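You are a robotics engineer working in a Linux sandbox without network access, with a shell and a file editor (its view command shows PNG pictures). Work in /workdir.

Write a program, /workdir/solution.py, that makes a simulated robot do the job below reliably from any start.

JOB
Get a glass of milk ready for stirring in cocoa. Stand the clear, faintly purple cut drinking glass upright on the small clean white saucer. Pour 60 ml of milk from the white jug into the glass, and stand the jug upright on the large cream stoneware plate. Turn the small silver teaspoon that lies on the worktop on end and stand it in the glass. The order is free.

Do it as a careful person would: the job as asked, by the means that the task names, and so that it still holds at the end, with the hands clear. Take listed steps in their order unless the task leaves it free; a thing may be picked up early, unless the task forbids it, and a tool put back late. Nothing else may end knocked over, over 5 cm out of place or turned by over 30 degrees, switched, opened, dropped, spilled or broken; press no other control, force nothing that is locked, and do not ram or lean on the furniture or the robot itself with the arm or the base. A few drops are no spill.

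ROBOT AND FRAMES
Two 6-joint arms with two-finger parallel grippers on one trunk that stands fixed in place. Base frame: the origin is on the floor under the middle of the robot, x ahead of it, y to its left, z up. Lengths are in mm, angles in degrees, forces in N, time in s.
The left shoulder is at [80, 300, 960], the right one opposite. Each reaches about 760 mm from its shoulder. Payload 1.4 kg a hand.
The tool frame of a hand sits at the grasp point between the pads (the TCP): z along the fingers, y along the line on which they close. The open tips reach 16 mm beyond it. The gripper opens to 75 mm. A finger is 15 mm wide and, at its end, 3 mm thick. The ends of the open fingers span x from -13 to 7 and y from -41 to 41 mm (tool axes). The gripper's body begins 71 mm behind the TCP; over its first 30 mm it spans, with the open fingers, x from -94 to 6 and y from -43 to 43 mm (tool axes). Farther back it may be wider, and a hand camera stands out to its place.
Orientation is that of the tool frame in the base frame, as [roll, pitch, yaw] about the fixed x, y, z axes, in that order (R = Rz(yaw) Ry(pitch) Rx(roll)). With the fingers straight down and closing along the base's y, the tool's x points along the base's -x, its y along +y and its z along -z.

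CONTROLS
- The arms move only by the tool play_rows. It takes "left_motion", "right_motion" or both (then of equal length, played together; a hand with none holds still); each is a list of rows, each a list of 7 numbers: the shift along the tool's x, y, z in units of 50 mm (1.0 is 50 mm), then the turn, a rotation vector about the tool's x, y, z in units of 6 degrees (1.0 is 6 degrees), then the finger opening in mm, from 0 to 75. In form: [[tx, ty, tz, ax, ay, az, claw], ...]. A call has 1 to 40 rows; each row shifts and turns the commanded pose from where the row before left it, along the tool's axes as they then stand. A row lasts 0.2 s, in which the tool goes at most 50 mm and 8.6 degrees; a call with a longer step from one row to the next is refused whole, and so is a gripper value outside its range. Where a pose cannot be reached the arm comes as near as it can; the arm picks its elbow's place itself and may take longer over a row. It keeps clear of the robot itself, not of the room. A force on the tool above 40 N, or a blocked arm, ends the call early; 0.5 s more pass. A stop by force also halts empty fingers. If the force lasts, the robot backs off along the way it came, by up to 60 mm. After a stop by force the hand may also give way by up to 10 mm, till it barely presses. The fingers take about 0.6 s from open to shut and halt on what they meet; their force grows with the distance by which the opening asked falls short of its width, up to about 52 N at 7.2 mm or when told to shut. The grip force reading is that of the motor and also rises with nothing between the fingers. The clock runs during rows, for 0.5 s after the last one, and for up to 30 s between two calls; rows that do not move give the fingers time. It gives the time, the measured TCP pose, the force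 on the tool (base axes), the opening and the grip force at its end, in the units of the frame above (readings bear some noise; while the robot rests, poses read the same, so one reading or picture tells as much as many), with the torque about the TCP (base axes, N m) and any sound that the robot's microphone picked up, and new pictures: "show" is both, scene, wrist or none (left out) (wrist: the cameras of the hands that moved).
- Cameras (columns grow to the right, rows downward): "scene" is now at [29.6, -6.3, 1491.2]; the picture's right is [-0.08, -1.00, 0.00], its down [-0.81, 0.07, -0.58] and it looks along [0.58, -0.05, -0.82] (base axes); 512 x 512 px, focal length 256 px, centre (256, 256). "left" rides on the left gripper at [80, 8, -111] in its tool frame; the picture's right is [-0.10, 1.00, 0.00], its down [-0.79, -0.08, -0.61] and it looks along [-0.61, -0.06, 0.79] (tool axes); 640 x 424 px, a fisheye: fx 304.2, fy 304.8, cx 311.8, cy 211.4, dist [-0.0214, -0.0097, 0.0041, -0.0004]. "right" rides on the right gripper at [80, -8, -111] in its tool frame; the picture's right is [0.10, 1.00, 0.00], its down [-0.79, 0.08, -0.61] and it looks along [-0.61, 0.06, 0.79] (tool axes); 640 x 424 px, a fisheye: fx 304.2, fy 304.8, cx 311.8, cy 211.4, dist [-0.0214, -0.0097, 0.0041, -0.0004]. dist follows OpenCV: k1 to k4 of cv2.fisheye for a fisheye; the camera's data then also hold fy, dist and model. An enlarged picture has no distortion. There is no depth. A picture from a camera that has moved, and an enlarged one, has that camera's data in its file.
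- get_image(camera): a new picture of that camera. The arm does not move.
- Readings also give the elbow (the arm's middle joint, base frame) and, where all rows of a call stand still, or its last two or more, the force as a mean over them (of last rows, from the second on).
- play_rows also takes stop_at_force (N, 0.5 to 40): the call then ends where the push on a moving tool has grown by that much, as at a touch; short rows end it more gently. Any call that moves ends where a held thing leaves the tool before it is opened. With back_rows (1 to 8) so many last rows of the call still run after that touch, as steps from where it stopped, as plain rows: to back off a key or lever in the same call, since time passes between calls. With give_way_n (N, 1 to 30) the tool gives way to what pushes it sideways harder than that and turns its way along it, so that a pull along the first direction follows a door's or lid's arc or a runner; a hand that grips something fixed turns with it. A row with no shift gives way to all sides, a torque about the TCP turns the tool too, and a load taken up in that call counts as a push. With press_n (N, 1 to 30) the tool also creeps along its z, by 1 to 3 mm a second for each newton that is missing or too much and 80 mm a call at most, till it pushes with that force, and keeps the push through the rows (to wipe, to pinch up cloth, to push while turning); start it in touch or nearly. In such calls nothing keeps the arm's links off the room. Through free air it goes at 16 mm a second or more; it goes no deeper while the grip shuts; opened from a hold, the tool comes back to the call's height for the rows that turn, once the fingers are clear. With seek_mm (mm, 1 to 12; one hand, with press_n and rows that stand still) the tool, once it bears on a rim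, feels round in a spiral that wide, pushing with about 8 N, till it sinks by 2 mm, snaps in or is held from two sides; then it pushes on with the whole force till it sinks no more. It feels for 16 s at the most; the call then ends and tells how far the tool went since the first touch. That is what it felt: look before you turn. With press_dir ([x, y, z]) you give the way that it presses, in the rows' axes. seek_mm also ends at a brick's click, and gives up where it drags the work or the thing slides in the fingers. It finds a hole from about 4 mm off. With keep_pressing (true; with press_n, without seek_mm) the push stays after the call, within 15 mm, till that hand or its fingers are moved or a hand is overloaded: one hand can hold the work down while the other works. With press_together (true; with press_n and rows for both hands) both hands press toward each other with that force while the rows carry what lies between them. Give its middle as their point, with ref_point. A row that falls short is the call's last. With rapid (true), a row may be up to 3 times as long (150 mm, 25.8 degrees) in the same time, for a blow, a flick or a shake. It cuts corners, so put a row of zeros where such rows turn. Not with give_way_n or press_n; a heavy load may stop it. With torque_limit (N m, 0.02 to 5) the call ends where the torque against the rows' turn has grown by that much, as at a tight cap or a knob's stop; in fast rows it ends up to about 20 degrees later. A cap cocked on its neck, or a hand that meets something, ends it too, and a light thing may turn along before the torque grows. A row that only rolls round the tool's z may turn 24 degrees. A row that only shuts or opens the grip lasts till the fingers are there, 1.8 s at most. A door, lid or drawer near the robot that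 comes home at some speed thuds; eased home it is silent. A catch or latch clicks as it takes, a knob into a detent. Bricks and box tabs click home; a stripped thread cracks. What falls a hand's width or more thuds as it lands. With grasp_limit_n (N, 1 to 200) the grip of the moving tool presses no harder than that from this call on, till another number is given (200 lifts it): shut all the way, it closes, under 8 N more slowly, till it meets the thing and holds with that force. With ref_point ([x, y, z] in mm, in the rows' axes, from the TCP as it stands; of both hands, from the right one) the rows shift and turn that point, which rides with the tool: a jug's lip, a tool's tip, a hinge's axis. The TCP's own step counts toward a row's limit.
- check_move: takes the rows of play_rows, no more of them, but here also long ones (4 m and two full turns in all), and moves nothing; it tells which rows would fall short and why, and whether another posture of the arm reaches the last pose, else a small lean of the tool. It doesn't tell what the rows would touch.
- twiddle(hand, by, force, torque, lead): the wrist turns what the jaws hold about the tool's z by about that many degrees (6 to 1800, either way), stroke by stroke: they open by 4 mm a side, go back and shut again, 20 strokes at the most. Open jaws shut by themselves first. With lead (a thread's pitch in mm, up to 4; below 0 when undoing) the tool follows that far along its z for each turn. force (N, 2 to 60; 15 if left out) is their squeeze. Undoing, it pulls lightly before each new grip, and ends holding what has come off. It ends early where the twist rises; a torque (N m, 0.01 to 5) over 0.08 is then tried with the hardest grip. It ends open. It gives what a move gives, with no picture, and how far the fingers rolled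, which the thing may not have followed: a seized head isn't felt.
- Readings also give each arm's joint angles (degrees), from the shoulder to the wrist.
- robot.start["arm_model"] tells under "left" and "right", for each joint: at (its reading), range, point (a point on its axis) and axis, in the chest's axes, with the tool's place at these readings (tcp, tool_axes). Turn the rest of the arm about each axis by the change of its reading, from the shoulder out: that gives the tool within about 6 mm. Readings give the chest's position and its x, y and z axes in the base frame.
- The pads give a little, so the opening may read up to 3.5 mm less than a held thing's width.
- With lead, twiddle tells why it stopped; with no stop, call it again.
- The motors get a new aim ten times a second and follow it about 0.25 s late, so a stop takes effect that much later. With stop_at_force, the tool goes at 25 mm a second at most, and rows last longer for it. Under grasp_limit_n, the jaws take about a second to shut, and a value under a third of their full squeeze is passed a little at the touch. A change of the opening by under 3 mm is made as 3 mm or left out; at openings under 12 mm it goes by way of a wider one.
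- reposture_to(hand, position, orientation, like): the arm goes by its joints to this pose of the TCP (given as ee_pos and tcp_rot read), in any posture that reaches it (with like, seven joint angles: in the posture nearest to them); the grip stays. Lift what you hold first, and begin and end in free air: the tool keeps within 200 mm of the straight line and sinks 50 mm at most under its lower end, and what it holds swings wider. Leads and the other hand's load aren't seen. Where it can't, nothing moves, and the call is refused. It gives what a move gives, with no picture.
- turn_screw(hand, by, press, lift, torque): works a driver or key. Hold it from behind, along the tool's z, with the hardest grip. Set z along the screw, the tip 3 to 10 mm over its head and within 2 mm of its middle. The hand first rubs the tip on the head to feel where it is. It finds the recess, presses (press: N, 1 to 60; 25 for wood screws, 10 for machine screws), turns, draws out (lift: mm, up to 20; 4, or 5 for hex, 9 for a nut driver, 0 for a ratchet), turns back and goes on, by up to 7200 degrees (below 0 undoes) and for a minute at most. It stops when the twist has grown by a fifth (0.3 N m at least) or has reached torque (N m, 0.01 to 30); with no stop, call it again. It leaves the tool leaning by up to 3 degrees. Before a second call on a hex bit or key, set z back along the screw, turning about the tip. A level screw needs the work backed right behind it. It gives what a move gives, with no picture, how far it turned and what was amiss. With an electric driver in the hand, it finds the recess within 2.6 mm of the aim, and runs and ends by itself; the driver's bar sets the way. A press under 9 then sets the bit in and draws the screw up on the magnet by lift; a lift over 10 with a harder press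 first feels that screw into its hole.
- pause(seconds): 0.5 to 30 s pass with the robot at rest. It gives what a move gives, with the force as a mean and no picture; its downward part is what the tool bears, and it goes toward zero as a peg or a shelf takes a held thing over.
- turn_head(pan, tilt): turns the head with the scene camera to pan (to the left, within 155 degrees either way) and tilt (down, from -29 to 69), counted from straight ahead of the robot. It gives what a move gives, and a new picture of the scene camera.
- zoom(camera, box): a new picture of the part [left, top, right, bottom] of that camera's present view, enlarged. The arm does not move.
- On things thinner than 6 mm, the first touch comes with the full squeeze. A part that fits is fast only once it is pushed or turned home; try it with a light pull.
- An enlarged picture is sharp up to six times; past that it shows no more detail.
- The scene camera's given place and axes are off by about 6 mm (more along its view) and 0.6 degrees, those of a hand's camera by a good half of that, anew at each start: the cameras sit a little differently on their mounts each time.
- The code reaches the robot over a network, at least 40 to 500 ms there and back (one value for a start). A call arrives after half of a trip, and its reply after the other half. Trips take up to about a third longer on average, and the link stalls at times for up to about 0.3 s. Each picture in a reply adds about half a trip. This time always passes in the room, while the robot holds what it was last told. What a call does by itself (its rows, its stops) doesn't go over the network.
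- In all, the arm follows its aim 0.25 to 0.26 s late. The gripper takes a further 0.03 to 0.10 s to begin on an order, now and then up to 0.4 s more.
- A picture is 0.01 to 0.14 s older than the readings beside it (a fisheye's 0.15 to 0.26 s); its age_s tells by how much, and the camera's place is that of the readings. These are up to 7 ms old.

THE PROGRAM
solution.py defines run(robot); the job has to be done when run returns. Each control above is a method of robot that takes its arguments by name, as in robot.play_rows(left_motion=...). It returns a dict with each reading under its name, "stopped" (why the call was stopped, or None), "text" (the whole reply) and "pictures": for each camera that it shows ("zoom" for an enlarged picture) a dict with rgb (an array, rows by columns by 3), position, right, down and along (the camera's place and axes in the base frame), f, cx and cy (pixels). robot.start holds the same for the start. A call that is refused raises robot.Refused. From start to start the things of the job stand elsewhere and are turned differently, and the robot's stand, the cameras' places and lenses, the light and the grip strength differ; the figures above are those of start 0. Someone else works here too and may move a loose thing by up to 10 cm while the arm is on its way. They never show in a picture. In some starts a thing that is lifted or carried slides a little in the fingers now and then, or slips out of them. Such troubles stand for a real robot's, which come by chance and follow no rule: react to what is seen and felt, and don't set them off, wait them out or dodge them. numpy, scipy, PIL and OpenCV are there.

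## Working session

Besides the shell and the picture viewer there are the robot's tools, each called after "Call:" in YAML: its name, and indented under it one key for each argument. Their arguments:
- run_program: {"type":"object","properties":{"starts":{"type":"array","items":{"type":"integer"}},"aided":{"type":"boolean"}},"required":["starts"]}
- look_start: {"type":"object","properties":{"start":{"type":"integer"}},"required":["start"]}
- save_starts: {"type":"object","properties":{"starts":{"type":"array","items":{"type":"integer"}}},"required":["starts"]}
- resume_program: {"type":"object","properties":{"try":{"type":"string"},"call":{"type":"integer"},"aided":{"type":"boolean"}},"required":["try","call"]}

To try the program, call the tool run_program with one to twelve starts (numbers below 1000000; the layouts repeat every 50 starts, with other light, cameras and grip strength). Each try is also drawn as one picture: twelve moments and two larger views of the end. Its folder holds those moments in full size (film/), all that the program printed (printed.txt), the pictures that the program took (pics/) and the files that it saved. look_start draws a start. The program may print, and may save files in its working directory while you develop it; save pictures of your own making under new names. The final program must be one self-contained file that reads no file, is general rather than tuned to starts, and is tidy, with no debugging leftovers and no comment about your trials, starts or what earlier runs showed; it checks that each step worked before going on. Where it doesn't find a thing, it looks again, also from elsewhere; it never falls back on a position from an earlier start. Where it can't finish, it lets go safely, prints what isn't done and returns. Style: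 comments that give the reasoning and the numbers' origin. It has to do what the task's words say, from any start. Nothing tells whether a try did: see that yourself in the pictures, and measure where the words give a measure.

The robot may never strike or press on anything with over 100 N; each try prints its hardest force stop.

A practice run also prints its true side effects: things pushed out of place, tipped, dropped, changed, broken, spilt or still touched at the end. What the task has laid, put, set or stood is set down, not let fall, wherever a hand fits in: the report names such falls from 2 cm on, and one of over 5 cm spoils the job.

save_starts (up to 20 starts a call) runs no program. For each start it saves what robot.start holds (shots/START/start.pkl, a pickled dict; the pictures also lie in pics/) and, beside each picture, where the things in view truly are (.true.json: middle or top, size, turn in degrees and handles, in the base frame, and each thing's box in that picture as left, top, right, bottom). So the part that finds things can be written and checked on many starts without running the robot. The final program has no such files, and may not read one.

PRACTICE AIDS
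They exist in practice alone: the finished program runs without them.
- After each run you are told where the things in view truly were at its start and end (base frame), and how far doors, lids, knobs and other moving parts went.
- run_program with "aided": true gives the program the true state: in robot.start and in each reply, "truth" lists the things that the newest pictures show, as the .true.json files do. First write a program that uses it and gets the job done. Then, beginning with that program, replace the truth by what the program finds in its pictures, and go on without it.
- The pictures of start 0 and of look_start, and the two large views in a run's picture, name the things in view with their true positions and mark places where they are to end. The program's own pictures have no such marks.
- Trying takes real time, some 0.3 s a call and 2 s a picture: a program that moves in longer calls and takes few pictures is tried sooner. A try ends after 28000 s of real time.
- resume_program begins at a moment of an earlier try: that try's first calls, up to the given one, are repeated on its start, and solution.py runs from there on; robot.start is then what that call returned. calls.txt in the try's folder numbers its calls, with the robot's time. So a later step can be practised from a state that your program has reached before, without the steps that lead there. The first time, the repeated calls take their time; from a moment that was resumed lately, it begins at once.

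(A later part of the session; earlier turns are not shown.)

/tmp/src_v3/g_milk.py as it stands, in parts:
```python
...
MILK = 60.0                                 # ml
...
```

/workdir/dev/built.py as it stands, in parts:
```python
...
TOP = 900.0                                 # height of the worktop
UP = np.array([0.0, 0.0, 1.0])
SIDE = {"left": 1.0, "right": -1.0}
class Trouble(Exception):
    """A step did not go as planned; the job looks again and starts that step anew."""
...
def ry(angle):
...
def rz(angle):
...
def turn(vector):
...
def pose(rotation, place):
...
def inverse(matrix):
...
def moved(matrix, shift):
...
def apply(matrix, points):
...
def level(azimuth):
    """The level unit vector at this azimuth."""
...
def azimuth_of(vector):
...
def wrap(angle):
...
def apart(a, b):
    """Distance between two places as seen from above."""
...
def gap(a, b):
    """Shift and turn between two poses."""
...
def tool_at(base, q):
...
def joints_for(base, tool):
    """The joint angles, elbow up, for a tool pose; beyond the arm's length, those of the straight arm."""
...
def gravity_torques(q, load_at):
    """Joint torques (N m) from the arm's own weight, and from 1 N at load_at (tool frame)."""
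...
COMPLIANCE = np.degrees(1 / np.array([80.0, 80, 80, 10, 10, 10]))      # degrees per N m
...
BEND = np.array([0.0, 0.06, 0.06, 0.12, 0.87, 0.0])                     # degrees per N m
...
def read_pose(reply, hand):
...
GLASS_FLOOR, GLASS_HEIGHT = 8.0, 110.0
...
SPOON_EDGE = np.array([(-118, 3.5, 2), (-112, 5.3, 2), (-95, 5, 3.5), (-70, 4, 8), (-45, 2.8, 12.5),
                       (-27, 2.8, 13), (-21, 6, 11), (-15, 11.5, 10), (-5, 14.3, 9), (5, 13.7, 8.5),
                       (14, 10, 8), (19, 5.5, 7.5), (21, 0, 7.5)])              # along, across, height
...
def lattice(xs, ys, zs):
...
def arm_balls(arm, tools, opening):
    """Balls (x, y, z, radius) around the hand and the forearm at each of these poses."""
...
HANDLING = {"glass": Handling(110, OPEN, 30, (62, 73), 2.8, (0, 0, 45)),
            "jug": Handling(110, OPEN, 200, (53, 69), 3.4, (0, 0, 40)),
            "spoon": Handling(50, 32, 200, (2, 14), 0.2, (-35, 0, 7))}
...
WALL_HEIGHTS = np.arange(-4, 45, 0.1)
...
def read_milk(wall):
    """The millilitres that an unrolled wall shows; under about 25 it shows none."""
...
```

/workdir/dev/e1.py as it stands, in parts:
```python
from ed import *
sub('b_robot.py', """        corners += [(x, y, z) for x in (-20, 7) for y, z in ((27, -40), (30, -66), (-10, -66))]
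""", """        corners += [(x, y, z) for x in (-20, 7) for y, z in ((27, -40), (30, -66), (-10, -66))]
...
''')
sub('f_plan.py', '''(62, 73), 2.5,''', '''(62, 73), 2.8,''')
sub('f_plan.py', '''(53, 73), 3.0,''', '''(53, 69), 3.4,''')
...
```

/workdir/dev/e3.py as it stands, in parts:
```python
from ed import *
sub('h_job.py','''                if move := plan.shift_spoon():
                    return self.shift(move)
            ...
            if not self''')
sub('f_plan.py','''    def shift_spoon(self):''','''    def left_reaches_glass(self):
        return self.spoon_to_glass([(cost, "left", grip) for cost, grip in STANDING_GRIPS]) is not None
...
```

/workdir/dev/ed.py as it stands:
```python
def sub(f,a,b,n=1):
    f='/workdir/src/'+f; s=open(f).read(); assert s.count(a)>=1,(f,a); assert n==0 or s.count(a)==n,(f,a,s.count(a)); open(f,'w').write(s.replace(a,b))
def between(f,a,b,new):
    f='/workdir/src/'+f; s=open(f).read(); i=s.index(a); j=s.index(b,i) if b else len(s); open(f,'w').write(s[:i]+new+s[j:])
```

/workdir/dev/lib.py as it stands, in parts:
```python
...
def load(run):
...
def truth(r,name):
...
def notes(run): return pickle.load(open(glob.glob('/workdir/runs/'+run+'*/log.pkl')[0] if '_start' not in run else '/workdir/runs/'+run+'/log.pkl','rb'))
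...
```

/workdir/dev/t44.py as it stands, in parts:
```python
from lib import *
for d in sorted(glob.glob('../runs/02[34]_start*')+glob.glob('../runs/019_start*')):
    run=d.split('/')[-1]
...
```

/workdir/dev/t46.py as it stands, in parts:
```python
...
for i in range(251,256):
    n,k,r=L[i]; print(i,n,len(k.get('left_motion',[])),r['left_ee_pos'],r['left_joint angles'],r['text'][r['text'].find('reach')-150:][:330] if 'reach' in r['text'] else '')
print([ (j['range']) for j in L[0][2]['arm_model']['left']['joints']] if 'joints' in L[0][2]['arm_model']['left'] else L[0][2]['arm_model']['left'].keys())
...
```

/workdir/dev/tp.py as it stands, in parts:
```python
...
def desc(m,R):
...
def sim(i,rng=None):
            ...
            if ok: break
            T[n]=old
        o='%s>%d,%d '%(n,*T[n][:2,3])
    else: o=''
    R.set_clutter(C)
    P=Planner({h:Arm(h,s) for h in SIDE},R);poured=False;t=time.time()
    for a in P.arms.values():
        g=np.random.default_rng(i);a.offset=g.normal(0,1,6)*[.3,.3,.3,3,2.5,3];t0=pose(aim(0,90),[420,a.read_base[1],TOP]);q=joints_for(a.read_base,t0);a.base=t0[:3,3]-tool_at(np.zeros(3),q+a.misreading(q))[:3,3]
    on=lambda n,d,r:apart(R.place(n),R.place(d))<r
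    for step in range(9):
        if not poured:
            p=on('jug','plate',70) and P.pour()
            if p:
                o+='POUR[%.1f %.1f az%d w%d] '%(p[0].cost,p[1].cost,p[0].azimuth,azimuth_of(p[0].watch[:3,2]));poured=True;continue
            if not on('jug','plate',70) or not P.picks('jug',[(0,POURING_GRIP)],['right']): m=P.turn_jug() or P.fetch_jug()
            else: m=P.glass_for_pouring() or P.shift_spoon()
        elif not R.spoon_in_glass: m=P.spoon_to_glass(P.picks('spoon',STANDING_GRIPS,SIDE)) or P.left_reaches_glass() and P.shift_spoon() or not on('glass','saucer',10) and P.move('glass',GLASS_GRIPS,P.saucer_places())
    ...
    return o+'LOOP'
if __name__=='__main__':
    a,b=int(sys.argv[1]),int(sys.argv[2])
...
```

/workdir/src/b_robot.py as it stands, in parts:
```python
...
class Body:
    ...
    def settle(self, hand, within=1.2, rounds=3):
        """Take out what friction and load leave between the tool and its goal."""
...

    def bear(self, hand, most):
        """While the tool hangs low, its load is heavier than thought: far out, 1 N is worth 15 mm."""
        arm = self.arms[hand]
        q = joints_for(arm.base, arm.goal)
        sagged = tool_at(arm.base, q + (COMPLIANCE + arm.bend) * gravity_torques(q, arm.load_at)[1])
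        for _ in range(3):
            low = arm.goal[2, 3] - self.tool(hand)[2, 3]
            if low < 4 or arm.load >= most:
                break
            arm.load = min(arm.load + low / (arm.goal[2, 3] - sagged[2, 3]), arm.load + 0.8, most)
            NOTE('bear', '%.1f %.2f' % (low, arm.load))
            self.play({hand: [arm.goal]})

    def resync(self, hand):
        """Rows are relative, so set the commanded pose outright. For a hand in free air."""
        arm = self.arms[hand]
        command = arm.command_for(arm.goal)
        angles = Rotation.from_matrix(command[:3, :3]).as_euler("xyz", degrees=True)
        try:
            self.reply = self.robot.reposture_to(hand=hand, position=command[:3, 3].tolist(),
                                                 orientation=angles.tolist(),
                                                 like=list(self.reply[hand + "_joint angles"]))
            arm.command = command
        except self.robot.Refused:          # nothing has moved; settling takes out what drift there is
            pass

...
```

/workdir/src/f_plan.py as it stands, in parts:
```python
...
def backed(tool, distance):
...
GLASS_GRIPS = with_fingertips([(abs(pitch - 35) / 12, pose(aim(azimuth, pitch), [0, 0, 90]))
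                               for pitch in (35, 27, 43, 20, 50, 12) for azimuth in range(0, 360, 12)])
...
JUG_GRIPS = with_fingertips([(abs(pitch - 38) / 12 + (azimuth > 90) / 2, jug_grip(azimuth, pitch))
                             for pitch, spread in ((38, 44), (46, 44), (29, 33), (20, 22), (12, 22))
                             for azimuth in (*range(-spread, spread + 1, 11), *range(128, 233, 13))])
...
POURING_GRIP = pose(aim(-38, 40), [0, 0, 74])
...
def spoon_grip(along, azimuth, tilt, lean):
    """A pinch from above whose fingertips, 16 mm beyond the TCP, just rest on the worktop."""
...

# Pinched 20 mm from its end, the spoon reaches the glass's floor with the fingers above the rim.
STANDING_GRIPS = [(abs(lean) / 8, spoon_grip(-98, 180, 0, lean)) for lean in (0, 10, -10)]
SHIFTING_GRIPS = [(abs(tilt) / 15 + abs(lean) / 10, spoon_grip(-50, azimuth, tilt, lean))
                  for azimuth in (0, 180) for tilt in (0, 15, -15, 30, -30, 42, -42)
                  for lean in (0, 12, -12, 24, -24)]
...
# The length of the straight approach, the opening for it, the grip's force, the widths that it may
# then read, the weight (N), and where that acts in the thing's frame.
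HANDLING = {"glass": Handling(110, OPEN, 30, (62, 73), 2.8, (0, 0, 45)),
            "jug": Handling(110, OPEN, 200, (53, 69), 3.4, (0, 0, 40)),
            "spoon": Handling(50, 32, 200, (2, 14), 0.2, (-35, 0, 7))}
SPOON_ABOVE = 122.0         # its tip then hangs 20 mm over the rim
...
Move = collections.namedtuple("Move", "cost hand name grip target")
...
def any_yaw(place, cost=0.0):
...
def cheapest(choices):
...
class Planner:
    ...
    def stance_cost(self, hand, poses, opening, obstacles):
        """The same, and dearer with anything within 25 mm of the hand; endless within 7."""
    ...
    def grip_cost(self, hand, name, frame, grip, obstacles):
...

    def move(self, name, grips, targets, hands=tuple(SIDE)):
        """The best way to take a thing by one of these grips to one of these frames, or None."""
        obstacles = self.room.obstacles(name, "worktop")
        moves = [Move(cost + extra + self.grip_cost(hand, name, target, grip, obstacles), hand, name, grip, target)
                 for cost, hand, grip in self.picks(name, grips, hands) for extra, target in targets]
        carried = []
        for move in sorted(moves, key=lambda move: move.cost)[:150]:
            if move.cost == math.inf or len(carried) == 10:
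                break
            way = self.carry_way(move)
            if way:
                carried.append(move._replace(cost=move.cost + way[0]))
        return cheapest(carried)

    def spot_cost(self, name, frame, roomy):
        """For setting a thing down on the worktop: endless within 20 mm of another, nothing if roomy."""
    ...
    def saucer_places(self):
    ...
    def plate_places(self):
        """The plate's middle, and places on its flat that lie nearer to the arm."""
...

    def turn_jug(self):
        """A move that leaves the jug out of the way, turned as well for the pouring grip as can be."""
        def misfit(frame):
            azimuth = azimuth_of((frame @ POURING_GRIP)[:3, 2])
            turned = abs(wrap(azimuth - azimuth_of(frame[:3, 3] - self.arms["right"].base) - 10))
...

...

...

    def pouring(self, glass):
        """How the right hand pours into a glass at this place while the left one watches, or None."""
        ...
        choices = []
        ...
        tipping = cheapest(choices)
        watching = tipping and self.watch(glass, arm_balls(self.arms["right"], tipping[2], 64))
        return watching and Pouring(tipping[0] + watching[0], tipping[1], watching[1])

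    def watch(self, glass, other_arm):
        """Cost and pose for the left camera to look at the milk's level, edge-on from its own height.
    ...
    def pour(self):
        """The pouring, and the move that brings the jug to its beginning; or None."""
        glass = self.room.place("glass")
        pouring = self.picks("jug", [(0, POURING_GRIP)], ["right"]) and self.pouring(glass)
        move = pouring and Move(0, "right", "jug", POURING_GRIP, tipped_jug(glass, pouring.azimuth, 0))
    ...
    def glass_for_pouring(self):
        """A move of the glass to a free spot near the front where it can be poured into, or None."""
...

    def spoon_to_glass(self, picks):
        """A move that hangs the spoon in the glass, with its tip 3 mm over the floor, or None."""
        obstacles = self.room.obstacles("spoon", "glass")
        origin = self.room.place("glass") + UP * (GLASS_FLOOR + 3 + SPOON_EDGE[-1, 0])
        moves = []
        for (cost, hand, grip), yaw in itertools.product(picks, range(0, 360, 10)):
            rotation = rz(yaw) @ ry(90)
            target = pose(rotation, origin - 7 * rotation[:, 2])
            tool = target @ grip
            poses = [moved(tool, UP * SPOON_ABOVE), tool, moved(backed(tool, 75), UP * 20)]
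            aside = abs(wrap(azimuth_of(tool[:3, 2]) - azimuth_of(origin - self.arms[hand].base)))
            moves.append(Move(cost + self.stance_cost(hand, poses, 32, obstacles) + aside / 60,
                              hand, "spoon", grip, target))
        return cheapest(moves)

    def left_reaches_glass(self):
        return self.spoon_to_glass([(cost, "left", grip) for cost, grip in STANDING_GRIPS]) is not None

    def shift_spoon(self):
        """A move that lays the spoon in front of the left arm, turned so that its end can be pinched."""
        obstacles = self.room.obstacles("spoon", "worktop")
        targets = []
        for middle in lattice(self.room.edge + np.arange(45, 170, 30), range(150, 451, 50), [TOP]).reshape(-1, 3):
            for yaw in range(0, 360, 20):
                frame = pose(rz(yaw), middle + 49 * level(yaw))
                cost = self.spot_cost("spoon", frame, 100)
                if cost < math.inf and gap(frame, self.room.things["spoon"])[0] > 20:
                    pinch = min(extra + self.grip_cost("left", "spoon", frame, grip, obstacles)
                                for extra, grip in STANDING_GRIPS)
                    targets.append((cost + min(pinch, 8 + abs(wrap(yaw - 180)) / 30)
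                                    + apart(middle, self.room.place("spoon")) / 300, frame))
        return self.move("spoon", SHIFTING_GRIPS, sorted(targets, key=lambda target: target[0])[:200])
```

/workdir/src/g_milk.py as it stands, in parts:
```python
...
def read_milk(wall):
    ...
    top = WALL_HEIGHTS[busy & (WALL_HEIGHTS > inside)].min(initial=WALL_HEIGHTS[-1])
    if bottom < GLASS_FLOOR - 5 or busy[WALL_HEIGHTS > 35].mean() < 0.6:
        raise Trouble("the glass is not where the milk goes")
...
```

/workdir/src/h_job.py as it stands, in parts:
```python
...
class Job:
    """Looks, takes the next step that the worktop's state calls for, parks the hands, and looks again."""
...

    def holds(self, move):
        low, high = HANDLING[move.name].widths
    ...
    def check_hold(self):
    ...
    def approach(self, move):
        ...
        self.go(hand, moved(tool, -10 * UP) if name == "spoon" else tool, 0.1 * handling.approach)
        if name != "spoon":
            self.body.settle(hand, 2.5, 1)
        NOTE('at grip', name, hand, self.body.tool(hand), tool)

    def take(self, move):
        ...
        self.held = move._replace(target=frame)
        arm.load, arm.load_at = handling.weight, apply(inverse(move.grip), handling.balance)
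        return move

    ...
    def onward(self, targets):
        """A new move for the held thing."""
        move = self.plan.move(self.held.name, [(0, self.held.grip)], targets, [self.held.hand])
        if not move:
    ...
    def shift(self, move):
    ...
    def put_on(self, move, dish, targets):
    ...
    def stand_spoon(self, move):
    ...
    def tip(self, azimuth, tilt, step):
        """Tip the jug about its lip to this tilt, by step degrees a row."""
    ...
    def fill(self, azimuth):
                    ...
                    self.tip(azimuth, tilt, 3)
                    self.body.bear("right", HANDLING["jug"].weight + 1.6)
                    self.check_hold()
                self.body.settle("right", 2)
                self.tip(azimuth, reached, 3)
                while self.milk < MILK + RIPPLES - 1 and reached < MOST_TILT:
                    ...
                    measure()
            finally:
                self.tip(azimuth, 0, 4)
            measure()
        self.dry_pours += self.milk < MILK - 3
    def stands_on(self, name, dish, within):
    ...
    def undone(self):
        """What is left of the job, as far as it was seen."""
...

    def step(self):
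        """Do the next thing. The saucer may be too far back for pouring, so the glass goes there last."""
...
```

View /workdir/v/a.png

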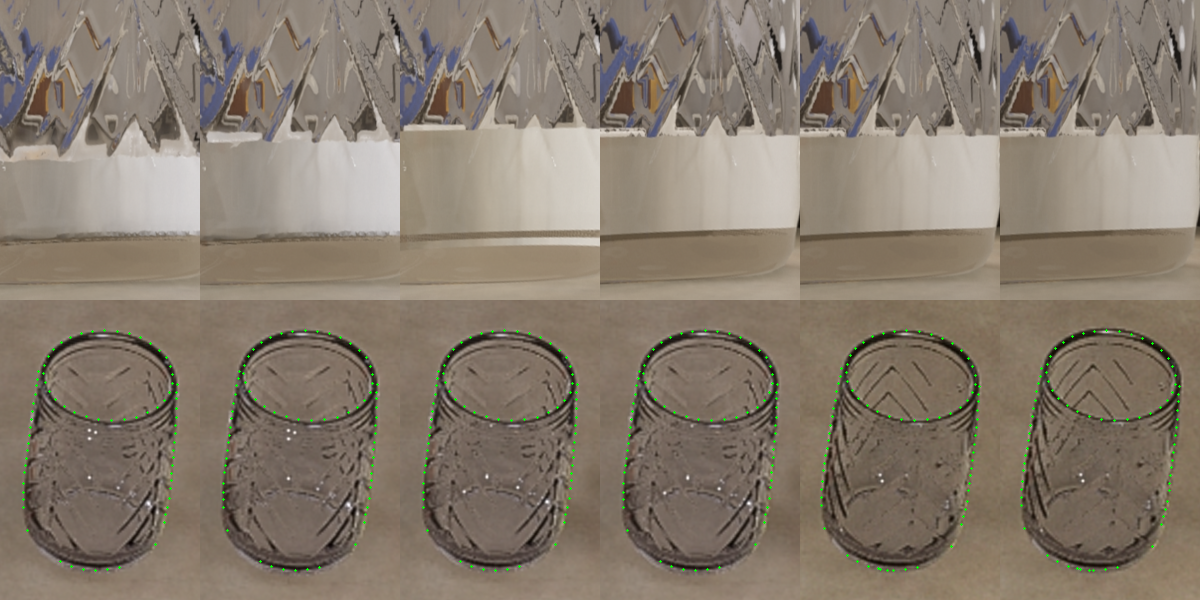

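```bash
cd /workdir/dev; cat > t47.py <<'EOF'
from lib import *
def prof(wall):
    wall=wall.astype(np.float32)
    light = cv2.GaussianBlur(np.log(wall.mean(2) + 10), (0, 0), 3, sigmaY=1.5)
    return np.percentile(np.abs(np.gradient(light, WALL_HEIGHTS, axis=0)), 70, axis=1)
L,N=notes('024_start32')
W=[a[1] for i,kind,a,k in N if kind=='wall']
for w in W[8:11]:
    s=prof(w); print((s.reshape(-1,10).max(1)*100).round().astype(int), (s[WALL_HEIGHTS>35]>0.04).mean())
for d in sorted(glob.glob('../runs/024_start*')):
    run=d.split('/')[-1]; L,N=notes(run); o=[]
    W=[(i,a) for i,kind,a,k in N if kind=='wall']
    if not W: continue
    b=[(prof(a[1])[WALL_HEIGHTS>35]>0.04).mean() for i,a in W]
    for i,a in W:
        try: m=read_milk(a[1].astype(np.float32))
        except Trouble: m=-1
        if m or a[0]>60: o.append('%.0f:%.0f'%(a[0],m))
    t=[truth(r,'drinking glass') for n,k,r in L if truth(r,'drinking glass')][-1]
    print(run,'busy min %.2f'%min(b),*o[-12:],{k:v for k,v in t.items() if 'ml' in k or 'hold' in k or 'fill' in k})
print(t); print([truth(r,'purple glass top') for n,k,r in L if truth(r,'purple glass top')][-1])
print(L[0][2]['arm_model']['left']['range'])
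EOF
python t47.py
```

```text
[ 4 14 34 22  7  2  2  2  7 40 46 45  4  2  2  1  1  1  1  1  1  1  1  1  1 46 26 84 18 25 23  8  9 10  9 14 13 11 10 10 11  9 11  9  8  4  5  4  4] 0.62
[ 4  4 38 22  5  1  2  2 68 52 99 92  1  1  1  1  1  1  1  1  1  1  1  1  1  1  1 45 95 21 20  7  7  9  8 17 14 11 11  9 10  9 11  9  8  4  5  4  3] 0.58
[ 3  6 31 30 10  4  3  2  2 23 51 81  3  1  2  1  1  0  1  1  1  1  1  1  1  1 52 37 98 26 25 11  8 12 10 20 18 12 10  8 15 14 10 15  9  8  6  6  4] 0.9
024_start0 busy min 0.99 64:0 68:34 72:50 74:55 75:62 0:60 {}
024_start10 busy min 0.98 64:0 68:42 71:56 72:58 73:66 0:63 {}
024_start19 busy min 0.99 64:0 68:35 72:54 73:59 74:58 75:64 0:60 {}
024_start24 busy min 0.98 64:0 68:0 72:39 76:53 77:59 78:61 0:58 {}
024_start3 busy min 0.98 64:0 68:0 72:27 76:43 79:51 81:58 82:61 0:63 {}
024_start32 busy min 0.58 74:56 75:56 76:56 76:56 77:56 78:56 79:57 80:58 81:59 81:60 82:61 0:61 {}
024_start8 busy min 0.81 64:0 68:0 72:39 76:52 77:56 78:61 0:59 {}
{'name': 'drinking glass', 'centre': [728.0, 1.0, 961.0], 'size': [74.0, 74.0, 110.0], 'yaw': 135.0, 'tilt': 0, 'foot_top_z': [906.0, 1016.0]}Traceback (most recent call last):
  File "/workdir/dev/t47.py", line 21, in <module>
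    print(t); print([truth(r,'purple glass top') for n,k,r in L if truth(r,'purple glass top')][-1])
                    ~~~~~~~~~~~~~~~~~~~~~~~~~~~~~~~~~~~~~~~~~~~~~~~~~~~~~~~~~~~~~~~~~~~~~~~~~~~^^^^
IndexError: list index out of range
```

```bash
cd /workdir/dev; cat > t48.py <<'EOF'
from lib import *
for d in sorted(glob.glob('../runs/024_start*')):
    run=d.split('/')[-1]; L,N=notes(run); cur=None; o=[]
    for i,kind,a,k in N:
        if kind=='at grip':
            if o: print(run[9:],*o[:12]); o=[]
            nm,h=a[0],a[1]; cur=nm!='spoon'; load=HANDLING[nm].weight; w0=load
            if cur: o=[nm+h[0].upper()]
        if not cur: continue
        if kind=='bear': load=float(a[0].split()[1])
        if kind=='at set': cur=False
        if kind=='leg':
            r=L[i][2]; base=np.array([60,300*SIDE[h],960.]); T=read_pose(r,h); q=joints_for(base,T)
            s=T[2,3]-tool_at(base,q+(COMPLIANCE+BEND)*gravity_torques(q,np.array([30,0,20.]))[1])[2,3]
            if len(o)==1: o.append('r%d s%.0f:'%(apart(T[:3,3],base),s))
            o.append('%.0f(%.0f)'%(a[1][2]-(load-w0)*s,a[1][2]) if load!=w0 else '%.0f'%a[1][2])
    if o: print(run[9:],*o[:12])
EOF
python t48.py; python - <<'EOF'
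import pickle
print(pickle.load(open('/workdir/shots/0/start.pkl','rb'))['arm_model']['left']['range'])
EOF
```

```text
0 jugR r592 s10: -3 -7 -6(6) -6(5) -4(8) -5(7)
0 glassL r463 s8: 2 3 4 5 5 5 8
0 jugR r481 s8: -3 -3 -2 -2 -0 2 3 3
0 glassL r603 s9: -5 -10(-1) -10(-1) -11(-2)
10 jugR r519 s7: -1 -4 -5(-0) -1(3)
10 glassL r459 s8: 2 3 4 3 4 5 7
10 jugR r519 s8: -6 -5(1) -4(1) -2(2) 2(7) 3(8) 4(9)
10 glassL r622 s11: -3 -13 -3(17) -4(17)
19 jugR r573 s8: 2 -4 -6(-2) 3(6)
19 glassL r553 s10: -1 -1 -1 5 5 5 6
19 jugR r546 s7: -0 -5 -7(3) -7(2) -0(8) -1(8) -6(4) 4(14) 1(11) 1(11)
19 jugR r547 s7: 1 -4 -5 -6(-1) 0(4) 1(5) 5(8) 5(9) 8(12)
19 glassL r619 s10: -1 -11
19 glassL r613 s9: -0 -10 -4(12) -9(6) -2(13)
19 glassL r613 s9: -2
24 jugR r633 s10: 3 -5 -7(3) 1(10) -0(8) -1(8)
24 glassL r490 s10: 2 3 6 6 6 11 9
24 jugR
24 jugR r548 s9: -6 -4(2) -1(4) -1(4) 3(8) 4(10)
24 glassR r431 s8: -2 -0 1 1 2 1
29 jugR r564 s7: -1 -4 -3(1) -3(1)
3 jugR r494 s7: -0 -1 -3 -2 2 -1 1 1
3 glassL r534 s9: -4 20 25
3 glassL r491 s8: 0 1 1
3 jugR
3 glassL r417 s7: 3 4
3 jugR r459 s6: -3 -2 1 -1 3 3 5 0 -1 -3
32 jugR r605 s9: 2
32 jugR r596 s8: 3 -8 -7(1) -9(-1) 2(9) 2(8) 3(9)
32 jugR r561 s11: -3 2 3 3
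32 glassL r582 s9: -2 -1 -4 6 1 -2 1
32 jugR r564 s8: 4 -7 -6(6) -5(7) 3(15) 4(17) 3(16) 5(18)
32 jugR r563 s9: 3 -2 -2 5 7 7 8 9
32 glassL r604 s9: 1 -6 -6(5) -0(11)
8 jugR r522 s6: -1 -4 -4(1) -3(2) 1(6) 1(5) 4(8)
8 jugR r544 s9: -4 2 2 1
8 glassL r540 s10: -2 0 -1 5 6 5 5
8 jugR r543 s7: 3 -2 1 -1 9 -3 8 7
8 glassL r587 s10: -11 -4(14) -3(18) -3(18)
[[-148.0, 173.0], [-88.0, 118.0], [0.0, 0.0], [2.0, 175.0], [-88.0, 88.0], [2.0, 178.0], [-118.0, 118.0]]
```

```bash
cd /workdir/dev; cat > t49.py <<'EOF'
from lib import *
import re,collections
C=collections.Counter(); ex={}
for d in sorted(glob.glob('../runs/02[34]_start*')+glob.glob('../runs/019_start*')):
    run=d.split('/')[-1]
    try: L,N=notes(run)
    except Exception: continue
    for i,(n,k,r) in enumerate(L):
        for l in r.get('text','').split('\n'):
            if re.match(r'(t|left_\w+|right_\w+|left_joint angles|right_joint angles|\w+_mean force|chest \w+|head pan, tilt):',l): continue
            key=re.sub(r'[-0-9.]+','N',l)[:110]; C[key]+=1; ex.setdefault(key,[]).append((run,i,l[:230]))
for k,c in C.most_common(14): print(c,ex[k][0][:2],ex[k][0][2][:200])
L,N=notes('024_start8')
for i in (251,252,253): print(np.round(L[i][1]['left_motion'],3).tolist())
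EOF
python t49.py
```

```text
3829 ('019_start0', 1) right joints allow a turn about the tool's z of: [120.0, -120.0]
2010 ('019_start0', 1) left joints allow a turn about the tool's z of: [120.0, -120.0]
1934 ('019_start0', 7) 2.81 times; it has an f, cx and cy of its own
966 ('023_start0', 690) stops so far: 1, the hardest at 40 N
385 ('019_start0', 28) taken
6 ('019_start17', 193) stopped in row 4 (left hand): the held thing left the tool; the commanded pose is now the measured one
5 ('023_start17', 133) stopped in row 4 (right hand): the held thing left the tool; the commanded pose is now the measured one
3 ('023_start0', 690) stopped in row 2 (right hand): the force on the tool passed its limit at 40 N (the readings are from after the stop); the commanded pose is now the measured one
2 ('024_start10', 230) left hand out of reach, approached as far as the arm can: row 1 (row 1: the arm can't take that pose from this posture; short by 0.0 mm and 3.0 degrees)
1 ('019_start17', 195) left hand out of reach, approached as far as the arm can: row 5 (row 5: joint 4 at its end (1 is at the shoulder); short by 5.0 mm and 0.0 degrees)
1 ('024_start0', 48) right hand out of reach, approached as far as the arm can: row 1 (row 1: the arm can't take that pose from this posture; short by 0.0 mm and 3.0 degrees)
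1 ('024_start24', 229) stopped in row 1 (left hand): the force on the tool passed its limit at 40 N (the readings are from after the stop); the commanded pose is now the measured one
1 ('024_start24', 246) heard: thud, thud
1 ('024_start32', 491) heard: thud
[[0.155, 0.001, 0.007, 0.0, 0.004, 0.003, 0.0], [0.065, -0.0, 0.004, 0.001, -0.019, -0.004, 0.0], [0.077, -0.001, 0.006, 0.001, -0.011, -0.002, 0.0], [0.088, -0.001, 0.007, 0.0, -0.003, 0.001, 0.0], [0.085, -0.001, 0.007, 0.0, -0.005, -0.0, 0.0], [0.076, -0.001, 0.005, 0.0, -0.011, -0.002, 0.0]]
[[0.645, 0.021, -0.045, 0.004, 0.733, 0.212, 0.0], [0.647, 0.007, 0.005, 0.004, 0.733, 0.212, 0.0], [0.0, 0.0, 0.0, -0.0, -0.0, 0.0, 0.0]]
[[0.0, 0.0, 0.0, 0.0, 0.0, 0.0, 75.0], [0.0, 0.0, 0.0, 0.0, 0.0, 0.0, 75.0]]
```

```bash
cd /workdir/runs; grep -A9 -m1 TEXT 024_start10/notes.txt | grep -E '^[0-9]' | cut -c1-100; grep -B2 -A9 -m1 TEXT 024_start0/notes.txt | grep -E '^[0-9]' | cut -c1-100; cd ../dev; cat > t50.py <<'EOF'
from lib import *
for run,i0,h in (('024_start10',230,'left'),('024_start0',48,'right'),('024_start8',253,'left')):
    L,N=notes(run)
    # replay the command from the last reposture
    j=max(i for i in range(i0) if L[i][0]=='reposture_to' and L[i][1]['hand']==h); k=L[j][1]
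    C=pose(Rotation.from_euler('xyz',k['orientation'],degrees=True).as_matrix(),k['position']); base=np.array([60,300*SIDE[h],960.])
    for i in range(j+1,i0+3):
        n,k,r=L[i]
        if h+'_motion' not in k: continue
        for row in k[h+'_motion']: C=C@pose(turn(np.array(row[3:6])*6),np.array(row[:3])*50)
        if i>=i0-3: print(run,i,len(k[h+'_motion']),'cmd q',joints_for(base,C).round(1),'meas-cmd',(joints_for(base,read_pose(r,h))-joints_for(base,C)).round(1))
EOF
python t50.py
```

```text
230 t415 TEXT t: 415.2
231 t418 off left 16 1.5
232 t423 off left 30 3.2
236 t424 find glass 0.63 [654.   5. 906.] err [-1.  -0.3  0. ]  
236 t424 find jug 0.97 [ 574. -378.  908.] err [-3.7 -0.7  0. ] -1 
236 t424 find plate 0.98 [ 576. -378.  900.] err [-4.4  2.   0. ]  
45 t113 confirm plate 0.89 [ 526. -426.  899.] err [-4.1  3.8 -1.2]  moved [ 1.2 -1.3] rival 0.89
47 t116 at set jug right [ 1.2 -1.1  1.7] 1.0 w 61.9
48 t118 TEXT t: 118.2
54 t124 find glass 0.75 [519. 277. 900.] err [-0.8  0.6  0. ]  
54 t124 find jug 0.92 [ 528. -428.  908.] err [-4.   2.1  0. ] -2 
54 t124 find plate 0.99 [ 525. -425.  900.] err [-4.7  4.8  0. ]  
54 t124 find saucer 1.05 [518. -18. 900.] err [-2.7  1.   0. ]  
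54 t124 find spoon 0.45 [486. 139. 900.] err [-1.4  2.4  0. ] 0 
024_start10 228 6 cmd q [-27.6  42.5  58.4   7.3   4.5  -2.2] meas-cmd [-0.   1.6  1.1  3.  -0.  -0.1]
024_start10 229 3 cmd q [-27.6  44.7  60.6  11.5   4.4  -2.2] meas-cmd [ 0.  -0.6 -0.1 -2.1 -0.  -0.1]
024_start10 230 2 cmd q [-27.6  44.7  60.6  11.5   4.4  -2.2] meas-cmd [-0.1 -0.7 -0.  -2.3  0.  -0.2]
024_start10 231 10 cmd q [-28.7  19.1  87.9   9.1   5.6  -2.8] meas-cmd [ 0.2 -1.2  5.9 -7.3 -0.3  0.3]
024_start10 232 22 cmd q [44.4  4.8 69.8 68.   1.4 -1. ] meas-cmd [ 2.8 -3.7 12.7 -9.4 -3.9  0.3]
024_start0 46 6 cmd q [-19.1   5.8 104.9   6.5  11.   -6.5] meas-cmd [ 0.   0.7  0.4  3.8 -0.1  0.1]
024_start0 47 2 cmd q [-19.2   7.5 106.9  10.3  10.6  -6.5] meas-cmd [-0.  -1.  -0.8 -1.   0.2  0.1]
024_start0 48 2 cmd q [-19.2   7.5 106.9  10.3  10.6  -6.5] meas-cmd [ 0.  -1.  -0.9 -0.9  0.3  0.1]
024_start0 49 10 cmd q [-22.6 -12.2 108.9  27.4  13.6  -8.7] meas-cmd [-0.1 -2.1  5.  -5.5  0.3  0.3]
024_start0 50 6 cmd q [-36.8  -8.2  82.9  65.7   5.6  -4.4] meas-cmd [-0.8 -4.5  7.5 -5.8  1.6 -0.4]
024_start8 251 6 cmd q [-28.2  54.1  50.5 -14.   16.2  -1.4] meas-cmd [-0.1  2.  -0.6  4.5 -0.2  0.2]
024_start8 252 3 cmd q [-28.2  56.5  52.6  -9.2  16.   -1.4] meas-cmd [-0.  -0.1 -1.3 -2.6  0.   0.1]
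024_start8 253 2 cmd q [-28.2  56.5  52.6  -9.2  16.   -1.4] meas-cmd [-0.1 -0.2 -1.2 -2.8  0.2  0.2]
024_start8 254 10 cmd q [-32.3  28.4  92.8 -23.3  20.2  -2.6] meas-cmd [  0.3   1.3   5.3 -10.   -0.4   0.7]
024_start8 255 24 cmd q [45.7  3.4 70.7 65.9 -0.3  2.9] meas-cmd [  3.4  -5.   17.2 -12.8  -5.1   0.1]
```

```bash
cd /workdir/dev && cat > e4.py <<'EOF'
from ed import *
between('b_robot.py','    def bear(self','    def resync','')
sub('g_milk.py','busy[WALL_HEIGHTS > 35].mean() < 0.6','busy[WALL_HEIGHTS > 32].mean() < 0.35')
between('f_plan.py','# Pinched 20 mm from its end','SHIFTING_GRIPS','''# Pinched 20 to 30 mm from its end, the spoon reaches the glass's floor with the fingers above the rim.
# There it lies so low that both fingertips have to be on the worktop: they may tilt along it, not lean.
STANDING_GRIPS = [(tilt / 20, spoon_grip(-98 + 0.4 * tilt, 180, tilt, 0)) for tilt in (0, 12, 22, 32)]
''')
sub('f_plan.py','(62, 73), 2.8,','(62, 73), 2.5,')
sub('f_plan.py','(53, 69), 3.4,','(53, 69), 3.5,')
sub('f_plan.py','then read, the weight (N), and where','then read, the weight at the start (N), and where')
between('f_plan.py','    def move(self, name','        carried = []','''    def move(self, name, grips, targets, hands=tuple(SIDE)):
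        """The best way to take a thing by one of these grips to one of these frames, or None."""
        return self.onward(name, self.picks(name, grips, hands), targets)

    def onward(self, name, picks, targets):
        """The best way to carry a thing, once it is held by one of these picks, or None."""
        obstacles = self.room.obstacles(name, "worktop")
        moves = [Move(cost + extra + self.grip_cost(hand, name, target, grip, obstacles), hand, name, grip, target)
                 for cost, hand, grip in picks for extra, target in targets]
''')
between('f_plan.py','    def turn_jug(self):','    def pouring(self','''    def jug_spots(self):
        """Free places on the worktop for the jug; toward the plate, they leave more room for pouring."""
        places = lattice(self.room.edge + np.arange(70, 240, 40), range(-280, 81, 40), [TOP]).reshape(-1, 3)
        spots = [(self.spot_cost("jug", frame, 50) + (place[1] - self.room.place("plate")[1]) / 100, frame)
                 for place in places for _, frame in any_yaw(place)]
        return [spot for spot in spots if spot[0] < math.inf]

    def pouring_grip_cost(self):
        return min([pick[0] for pick in self.picks("jug", [(0, POURING_GRIP)], ["right"])], default=math.inf)

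    def turn_jug(self, places):
        """A move that leaves the jug at one of these places, turned as well for the pouring grip as can be."""
        def misfit(frame):
            azimuth = azimuth_of((frame @ POURING_GRIP)[:3, 2])
            turned = abs(wrap(azimuth - azimuth_of(frame[:3, 3] - self.arms["right"].base) - 10))
            return turned / 20 + min(self.grip_cost("right", "jug", frame, POURING_GRIP, obstacles), 6)

        obstacles = self.room.obstacles("jug", "worktop")
        targets = [(cost / 2 + misfit(frame), frame) for cost, frame in places
                   if max(gap(frame, self.room.things["jug"])) > 20]
        return self.move("jug", JUG_GRIPS, targets, ["right"]) or self.move("jug", JUG_GRIPS, targets, ["left"])

''')
sub('f_plan.py','''        watching = tipping and self.watch(glass, arm_balls(self.arms["right"], tipping[2], 64))''',
'''        taking = self.room.things["jug"] @ POURING_GRIP
        watching = tipping and self.watch(glass, arm_balls(self.arms["right"], [taking, *tipping[2]], 64))''')
sub('f_plan.py','''self.picks("jug", [(0, POURING_GRIP)], ["right"]) and self.pouring(glass)''','''self.pouring_grip_cost() < math.inf and self.pouring(glass)''')
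between('f_plan.py','    def shift_spoon(self):',None,'''    def shift_spoon(self):
        """A move that lays the spoon in front of the left arm, turned so that its end can be pinched."""
        obstacles = self.room.obstacles("spoon", "worktop")
        targets = []
        for end in lattice(self.room.edge + np.arange(40, 171, 20), range(150, 451, 50), [TOP]).reshape(-1, 3):
            for yaw in range(0, 360, 10):
                frame = pose(rz(yaw), end + 98 * level(yaw))
                cost = self.spot_cost("spoon", frame, 100)
                if cost < math.inf and max(gap(frame, self.room.things["spoon"])) > 20:
                    pinch = min(extra + self.grip_cost("left", "spoon", frame, grip, obstacles)
                                for extra, grip in STANDING_GRIPS)
                    brink = max(0.0, self.room.edge + 70 - min(end[0], frame[0, 3]))
                    targets.append((cost + min(pinch, 8 + abs(wrap(yaw + 70)) / 30) + brink / 25
                                    + apart(end, self.room.place("spoon")) / 300, frame))
        return self.move("spoon", SHIFTING_GRIPS, sorted(targets, key=lambda target: target[0])[:300])
''')
sub('h_job.py','''        arm.load, arm.load_at = handling.weight, apply(inverse(move.grip), handling.balance)
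''','''        arm.load, arm.load_at = self.weight(name), apply(inverse(move.grip), handling.balance)
''')
sub('h_job.py','''    def holds(self, move):''','''    def weight(self, name):
        gained = {"glass": self.milk / 100 + 0.2 * self.room.spoon_in_glass, "jug": -self.milk / 100}
        return HANDLING[name].weight + gained.get(name, 0.0)

    def holds(self, move):''')
sub('h_job.py','''            if name != "spoon":
                self.body.bear(hand, HANDLING[name].weight + 1.6)
''','''            self.body.settle(hand, 9, 1)
''')
sub('h_job.py','''                    self.body.bear("right", HANDLING["jug"].weight + 1.6)
                    self.check_hold()
                self.body.settle("right", 2)
''','''                    self.body.settle("right", 3)
                    self.check_hold()
''')
sub('h_job.py','''            finally:
                self.tip(azimuth, 0, 4)''','''            finally:
                self.arms["right"].load = self.weight("jug")
                self.tip(azimuth, 0, 4)''')
sub('h_job.py','self.plan.move(self.held.name, [(0, self.held.grip)], targets, [self.held.hand])','self.plan.onward(self.held.name, [(0, self.held.hand, self.held.grip)], targets)')
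between('h_job.py','    def step(self):','\n\ndef run','''    def toward_milk(self):
        """Pour, or make ready for it: the jug has to be turned right, and the glass near and free."""
        plan, on_plate = self.plan, self.stands_on("jug", "plate", 70)
        if plan.pouring_grip_cost() > 4.4:
            if move := not on_plate and plan.turn_jug(plan.jug_spots()):
                return self.shift(move)
            if move := plan.turn_jug(plan.plate_places()):
                return self.put_on(move, "plate", plan.plate_places)
        if pour := plan.pour():
            return self.pour(*pour)
        if move := plan.glass_for_pouring():
            return self.shift(move)
        if move := not on_plate and plan.turn_jug(plan.plate_places()):
            return self.put_on(move, "plate", plan.plate_places)
        if move := "spoon" in self.room.things and plan.shift_spoon():
            return self.shift(move)
        raise Trouble("there is no room for pouring")

    def step(self):
        """Do the next thing. The saucer may be too far back for pouring, so the glass goes there last."""
        plan = self.plan
        if self.milk <= MILK - 5 and self.dry_pours < 2:
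            return self.toward_milk()
        if not self.stands_on("jug", "plate", 70):
            if move := plan.move("jug", JUG_GRIPS, plan.plate_places(), ["right"]):
                return self.put_on(move, "plate", plan.plate_places)
        if "spoon" in self.room.things:
            if move := plan.spoon_to_glass(plan.picks("spoon", STANDING_GRIPS, SIDE)):
                return self.stand_spoon(move)
            if move := plan.left_reaches_glass() and plan.shift_spoon():
                return self.shift(move)
        if not self.stands_on("glass", "saucer", 14):
            if move := plan.move("glass", GLASS_GRIPS, plan.saucer_places()):
                return self.put_on(move, "saucer", plan.saucer_places)
        raise Trouble("no next step is within reach")
''')
s=open('tp.py').read()
i=s.index("    on=lambda"); j=s.index("if __name__")
s=s[:i]+'''    J=Job.__new__(Job); J.plan=P; J.room=R; J.milk=0; J.dry_pours=0; out=[o]
    def mv(m,*a):
        out.append(desc(m,R)+('P' if a and a[0]=='plate' else '')); R.things[m.name]=m.target if m.name!='glass' else pose(np.eye(3),m.target[:3,3])
    def sp(m): out.append(desc(m,R)+'t%.0f'%(90-np.degrees(np.arcsin(-m.grip[2,2])))); R.spoon_in_glass=True; del R.things['spoon']
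    def po(p,m):
        out.append('POUR[%.1f g%.1f w%d]'%(p.cost,P.pouring_grip_cost(),azimuth_of(p.watch[:3,2]))); J.milk=60; R.things['jug']=m.target; J.held=m; R.things['jug']=J.onward(P.plate_places()).target
    J.shift=J.put_on=mv; J.stand_spoon=sp; J.pour=po
    for step in range(10):
        if not J.undone(): return ' '.join(out)+' OK %.0fs'%(time.time()-t)
        try: J.step()
        except Trouble as e: return ' '.join(out)+' FAIL '+str(e)
    return ' '.join(out)+' LOOP'
'''+s[j:]
open('tp.py','w').write(s)
s=open('tail.py').read(); open('tail.py','w').write(s.replace('> 560','> 600'))
EOF
python e4.py; cat > tpall.sh <<'EOF'
python -c "import lib"; (OMP_NUM_THREADS=1 python tp.py $1 $2 > /tmp/tpa & OMP_NUM_THREADS=1 python tp.py $2 $3 > /tmp/tpb; wait; cat /tmp/tpa /tmp/tpb) | sed -E 's/ @[-0-9,]+//g; s/ [-0-9]+\/[0-9]+>[-0-9]+\/[0-9]+//g' | cut -c1-150
EOF
time bash tpall.sh 0 20 40
```

```text
0  jR[3.9]P gR[7.2] POUR[1.7 g0.0 w-35] gR[3.0] sL[5.6] sL[1.2]t12 OK 5s
1  gL[3.6] POUR[2.0 g3.0 w-25] sL[1.1]t0 gL[3.0] OK 1s
2  sL[9.6] sL[11.4] sL[9.0] sL[11.4] sL[9.0] sL[11.4] sL[9.0] sL[11.4] sL[9.0] sL[11.4] LOOP
3  jR[5.5] gL[2.1] POUR[0.8 g0.0 w-65] sL[7.5] sL[1.4]t12 gL[4.9] OK 7s
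4  jR[3.9]P gL[3.5] POUR[0.8 g0.0 w-65] sL[4.9] sL[0.8]t0 gL[3.1] OK 4s
5  jR[5.3] gL[3.6] POUR[0.8 g0.0 w-65] sL[0.7]t0 gL[3.1] OK 4s
6  jR[15.4] jR[5.6] gL[3.3] POUR[1.1 g0.0 w-55] sL[6.2] sL[1.0]t12 gL[3.0] OK 8s
7  jR[4.0]P gL[3.8] POUR[1.1 g0.0 w-65] sL[7.7] sL[6.7]t22 gL[3.0] OK 2s
8  jR[13.6] jR[5.4] jR[4.2]P gL[3.5] POUR[1.3 g0.0 w-65] sL[8.1] sL[3.5]t22 gR[5.0] OK 6s
9  jR[15.3] jR[5.6] gL[7.2] POUR[1.6 g0.0 w-45] sL[5.3] sL[0.8]t0 gL[3.1] OK 6s
10  jR[3.4] jR[3.9]P gL[3.8] POUR[1.6 g0.0 w-14] sL[7.5] sL[2.3]t12 gL[3.8] OK 7s
11  jR[4.8] gL[2.2] POUR[1.2 g0.0 w-55] sL[6.1] sL[1.0]t12 gL[3.2] OK 5s
12  gL[3.6] POUR[0.9 g3.0 w-65] sL[1.1]t0 gL[3.1] OK 2s
13  gL[3.1] POUR[0.8 g2.9 w-65] sL[5.1] sL[1.2]t12 gL[3.1] OK 4s
14  jR[3.5] gL[3.0] POUR[0.8 g0.0 w-65] sL[10.4] sL[2.8]t12 gL[3.1] OK 5s
15  jR[5.5] gL[2.5] POUR[0.8 g0.0 w-65] sL[2.4]t0 gL[3.0] OK 7s
16  jR[3.6] gL[3.4] POUR[3.7 g0.0 w-14] sL[1.3]t0 gL[3.1] OK 4s
17  jR[6.3] jR[4.2]P gL[4.0] POUR[1.4 g0.0 w-65] sL[10.9] sL[2.2]t0 gL[3.1] OK 7s
18  jR[5.7] jR[4.0]P gL[4.0] POUR[1.0 g0.0 w-65] sL[6.6]t12 gL[3.0] OK 3s
19  jR[5.3] jR[3.9]P gL[4.0] POUR[1.6 g0.0 w-45] sL[9.7] sL[5.3]t22 gL[3.0] OK 3s
20  gL[3.2] POUR[0.9 g0.0 w-65] sL[6.1] sL[0.8]t0 gR[3.1] OK 3s
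21  jR[5.3] gL[2.3] POUR[0.8 g0.0 w-55] sL[5.7]t0 gL[3.1] OK 5s
22  jR[5.2] gL[2.4] POUR[5.2 g3.0 w-55] sL[1.0]t0 gL[3.1] OK 2s
23  gL[2.2] POUR[0.8 g0.0 w-55] sL[6.8] sL[1.9]t22 gL[3.1] OK 5s
24  jR[4.9] jR[4.0]P gL[4.9] POUR[1.1 g0.0 w-14] sL[9.4] sL[1.5]t12 gR[3.1] OK 7s
25  jR[3.3] gL[2.3] POUR[0.8 g0.0 w-55] sL[7.6] sL[2.5]t0 gL[3.0] OK 4s
26  jR[5.4] jR[4.1]P gL[3.4] POUR[0.8 g0.0 w-65] sL[0.7]t0 gL[3.0] OK 4s
27  jR[5.3] gL[3.3] POUR[0.8 g0.0 w-65] sL[6.5] sL[1.3]t12 gL[3.0] OK 6s
28  jR[3.5] gL[3.7] POUR[1.7 g0.0 w-35] sL[3.9]t0 gL[3.1] OK 3s
29  jR[16.0] jR[4.8] jR[3.7]P gL[3.9] POUR[1.3 g0.0 w-65] sL[0.9]t0 gL[3.0] OK 4s
30  jR[3.6] gL[2.7] POUR[0.8 g0.0 w-65] sL[2.1]t32 gL[3.0] OK 3s
31  jR[5.5] gL[2.3] POUR[0.8 g0.0 w-65] sL[6.4] sL[2.0]t12 gL[3.0] OK 5s
32  jR[14.8] jR[5.6] jR[4.1]P gL[4.6] POUR[1.6 g0.0 w-45] sL[10.1] sL[6.6] sL[7.0] sL[6.6] sL[7.0] LOOP
33  jR[3.5] gL[2.5] POUR[0.9 g0.0 w-65] sL[0.8]t0 gL[3.0] OK 3s
34  jR[3.8] gL[2.1] POUR[1.2 g0.0 w-55] sL[4.4]t0 gL[4.9] OK 4s
35  gL[3.6] POUR[1.2 g3.0 w-55] sL[7.3] sL[0.8]t0 gL[3.2] OK 3s
36  gL[2.7] POUR[2.2 g0.0 w-14] sL[4.7] sL[0.9]t0 gL[3.1] OK 4s
37  jR[3.8] jR[3.8]P gL[3.2] POUR[0.9 g0.0 w-65] sL[2.4]t32 gL[3.1] OK 4s
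38  jR[5.2] gL[4.3] POUR[2.3 g0.0 w-35] sL[0.7]t0 gL[3.0] OK 5s
39  jR[14.2] jR[5.3] gL[6.1] POUR[1.7 g0.0 w-35] sL[5.7] sL[1.4]t12 gL[3.7] OK 10s
real	1m44.638s
user	3m2.918s
sys	0m0.334s
```

```bash
cd /workdir/dev && cat > e5.py <<'EOF'
from ed import *
between('f_plan.py','    def spoon_to_glass(self',None,'''    def spoon_to_glass(self, picks):
        """A move that hangs the spoon in the glass, with its tip 3 mm over the floor, or None.

        Hung at a slant, it lets tilted fingers reach farther.
        """
        obstacles = self.room.obstacles("spoon", "glass")
        middle = self.room.place("glass") + UP * (GLASS_FLOOR + 3 + 62)
        moves = []
        for (cost, hand, grip), yaw, slant in itertools.product(picks, range(0, 360, 10), (0, 10)):
            rotation = rz(yaw) @ ry(90 - slant)
            target = pose(rotation, middle - rotation @ [SPOON_EDGE[-1, 0] - 62, 0, 7])
            tool = target @ grip
            poses = [moved(tool, UP * SPOON_ABOVE), tool, moved(backed(tool, 75), UP * 20)]
            aside = abs(wrap(azimuth_of(tool[:3, 2]) - azimuth_of(middle - self.arms[hand].base)))
            if aside < 80 and tool[2, 2] < 0.05:
                moves.append(Move(cost + self.stance_cost(hand, poses, 32, obstacles) + aside / 60 + slant / 8,
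                                  hand, "spoon", grip, target))
        return cheapest(moves)

    def spoon_spots(self, hand):
        """Places near the front where the spoon lies right for this hand to stand it in the glass."""
        obstacles = self.room.obstacles("spoon", "worktop")
        moves = [self.spoon_to_glass([(cost, hand, grip)]) for cost, grip in STANDING_GRIPS]
        spots = []
        for end in lattice(self.room.edge + np.arange(40, 171, 20), range(-250, 451, 50), [TOP]).reshape(-1, 3):
            for yaw in range(0, 360, 10):
                frame = pose(rz(yaw), end + 98 * level(yaw))
                pinch = min([move.cost + self.grip_cost(hand, "spoon", frame, move.grip, obstacles)
                             for move in moves if move], default=math.inf)
                if pinch < math.inf:
                    brink = max(0.0, self.room.edge + 70 - min(end[0], frame[0, 3]))
                    spots.append((pinch + self.spot_cost("spoon", frame, 100) + brink / 25
                                  + apart(end, self.room.place("spoon")) / 300, frame))
        return sorted((spot for spot in spots if spot[0] < math.inf), key=lambda spot: spot[0])[:300]

    def shift_spoon(self, spots):
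        """A move of the spoon to one of these spots; where the wrist cannot turn so far, part of the way."""
        half_way = [(cost + 8, frame @ pose(rz(angle), [-49, 0, 0] + 49 * level(angle)))
                    for cost, frame in spots[:20] for angle in (-90, -60, 60, 90)]
        half_way = [(cost + self.spot_cost("spoon", frame, 100), frame) for cost, frame in half_way]
        return self.move("spoon", SHIFTING_GRIPS, [spot for spot in spots + half_way
                                                   if max(gap(spot[1], self.room.things["spoon"])) > 20])
''')
sub('h_job.py','''        if move := "spoon" in self.room.things and plan.shift_spoon():
            return self.shift(move)
''','''        if move := "spoon" in self.room.things and plan.spoon_aside():
            return self.shift(move)
''')
open('/workdir/src/f_plan.py','a').write('''
    def spoon_aside(self):
        """A move that takes the spoon out of the space for pouring, to the left; None if it is there."""
        middles = lattice(self.room.edge + np.arange(60, 170, 30), range(300, 501, 50), [TOP]).reshape(-1, 3)
        frames = [pose(rz(yaw), middle + 49 * level(yaw)) for middle in middles for yaw in range(0, 360, 20)]
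        if apply(self.room.things["spoon"], [-49, 0, 0])[1] > 270:
            return None
        return self.move("spoon", SHIFTING_GRIPS, [(self.spot_cost("spoon", frame, 100), frame) for frame in frames])
''')
sub('h_job.py','''            if move := plan.left_reaches_glass() and plan.shift_spoon():
                return self.shift(move)
        if not self.stands_on("glass", "saucer", 14):
            if move := plan.move("glass", GLASS_GRIPS, plan.saucer_places()):
                return self.put_on(move, "saucer", plan.saucer_places)
''','''            if move := plan.shift_spoon(plan.spoon_spots("left") or plan.spoon_spots("right")):
                return self.shift(move)
        if not self.stands_on("glass", "saucer", 14):
            if move := plan.move("glass", GLASS_GRIPS, plan.saucer_places()):
                return self.put_on(move, "saucer", plan.saucer_places)
''')
EOF
python e5.py; time bash tpall.sh 0 20 40 | sed -E 's/^([0-9]+) .*POUR\[[^]]*\]/\1/' | paste - - | column -t -s$'\t'
```

```text
bash: column: command not found

real	1m56.295s
user	3m13.025s
sys	0m0.364s
```

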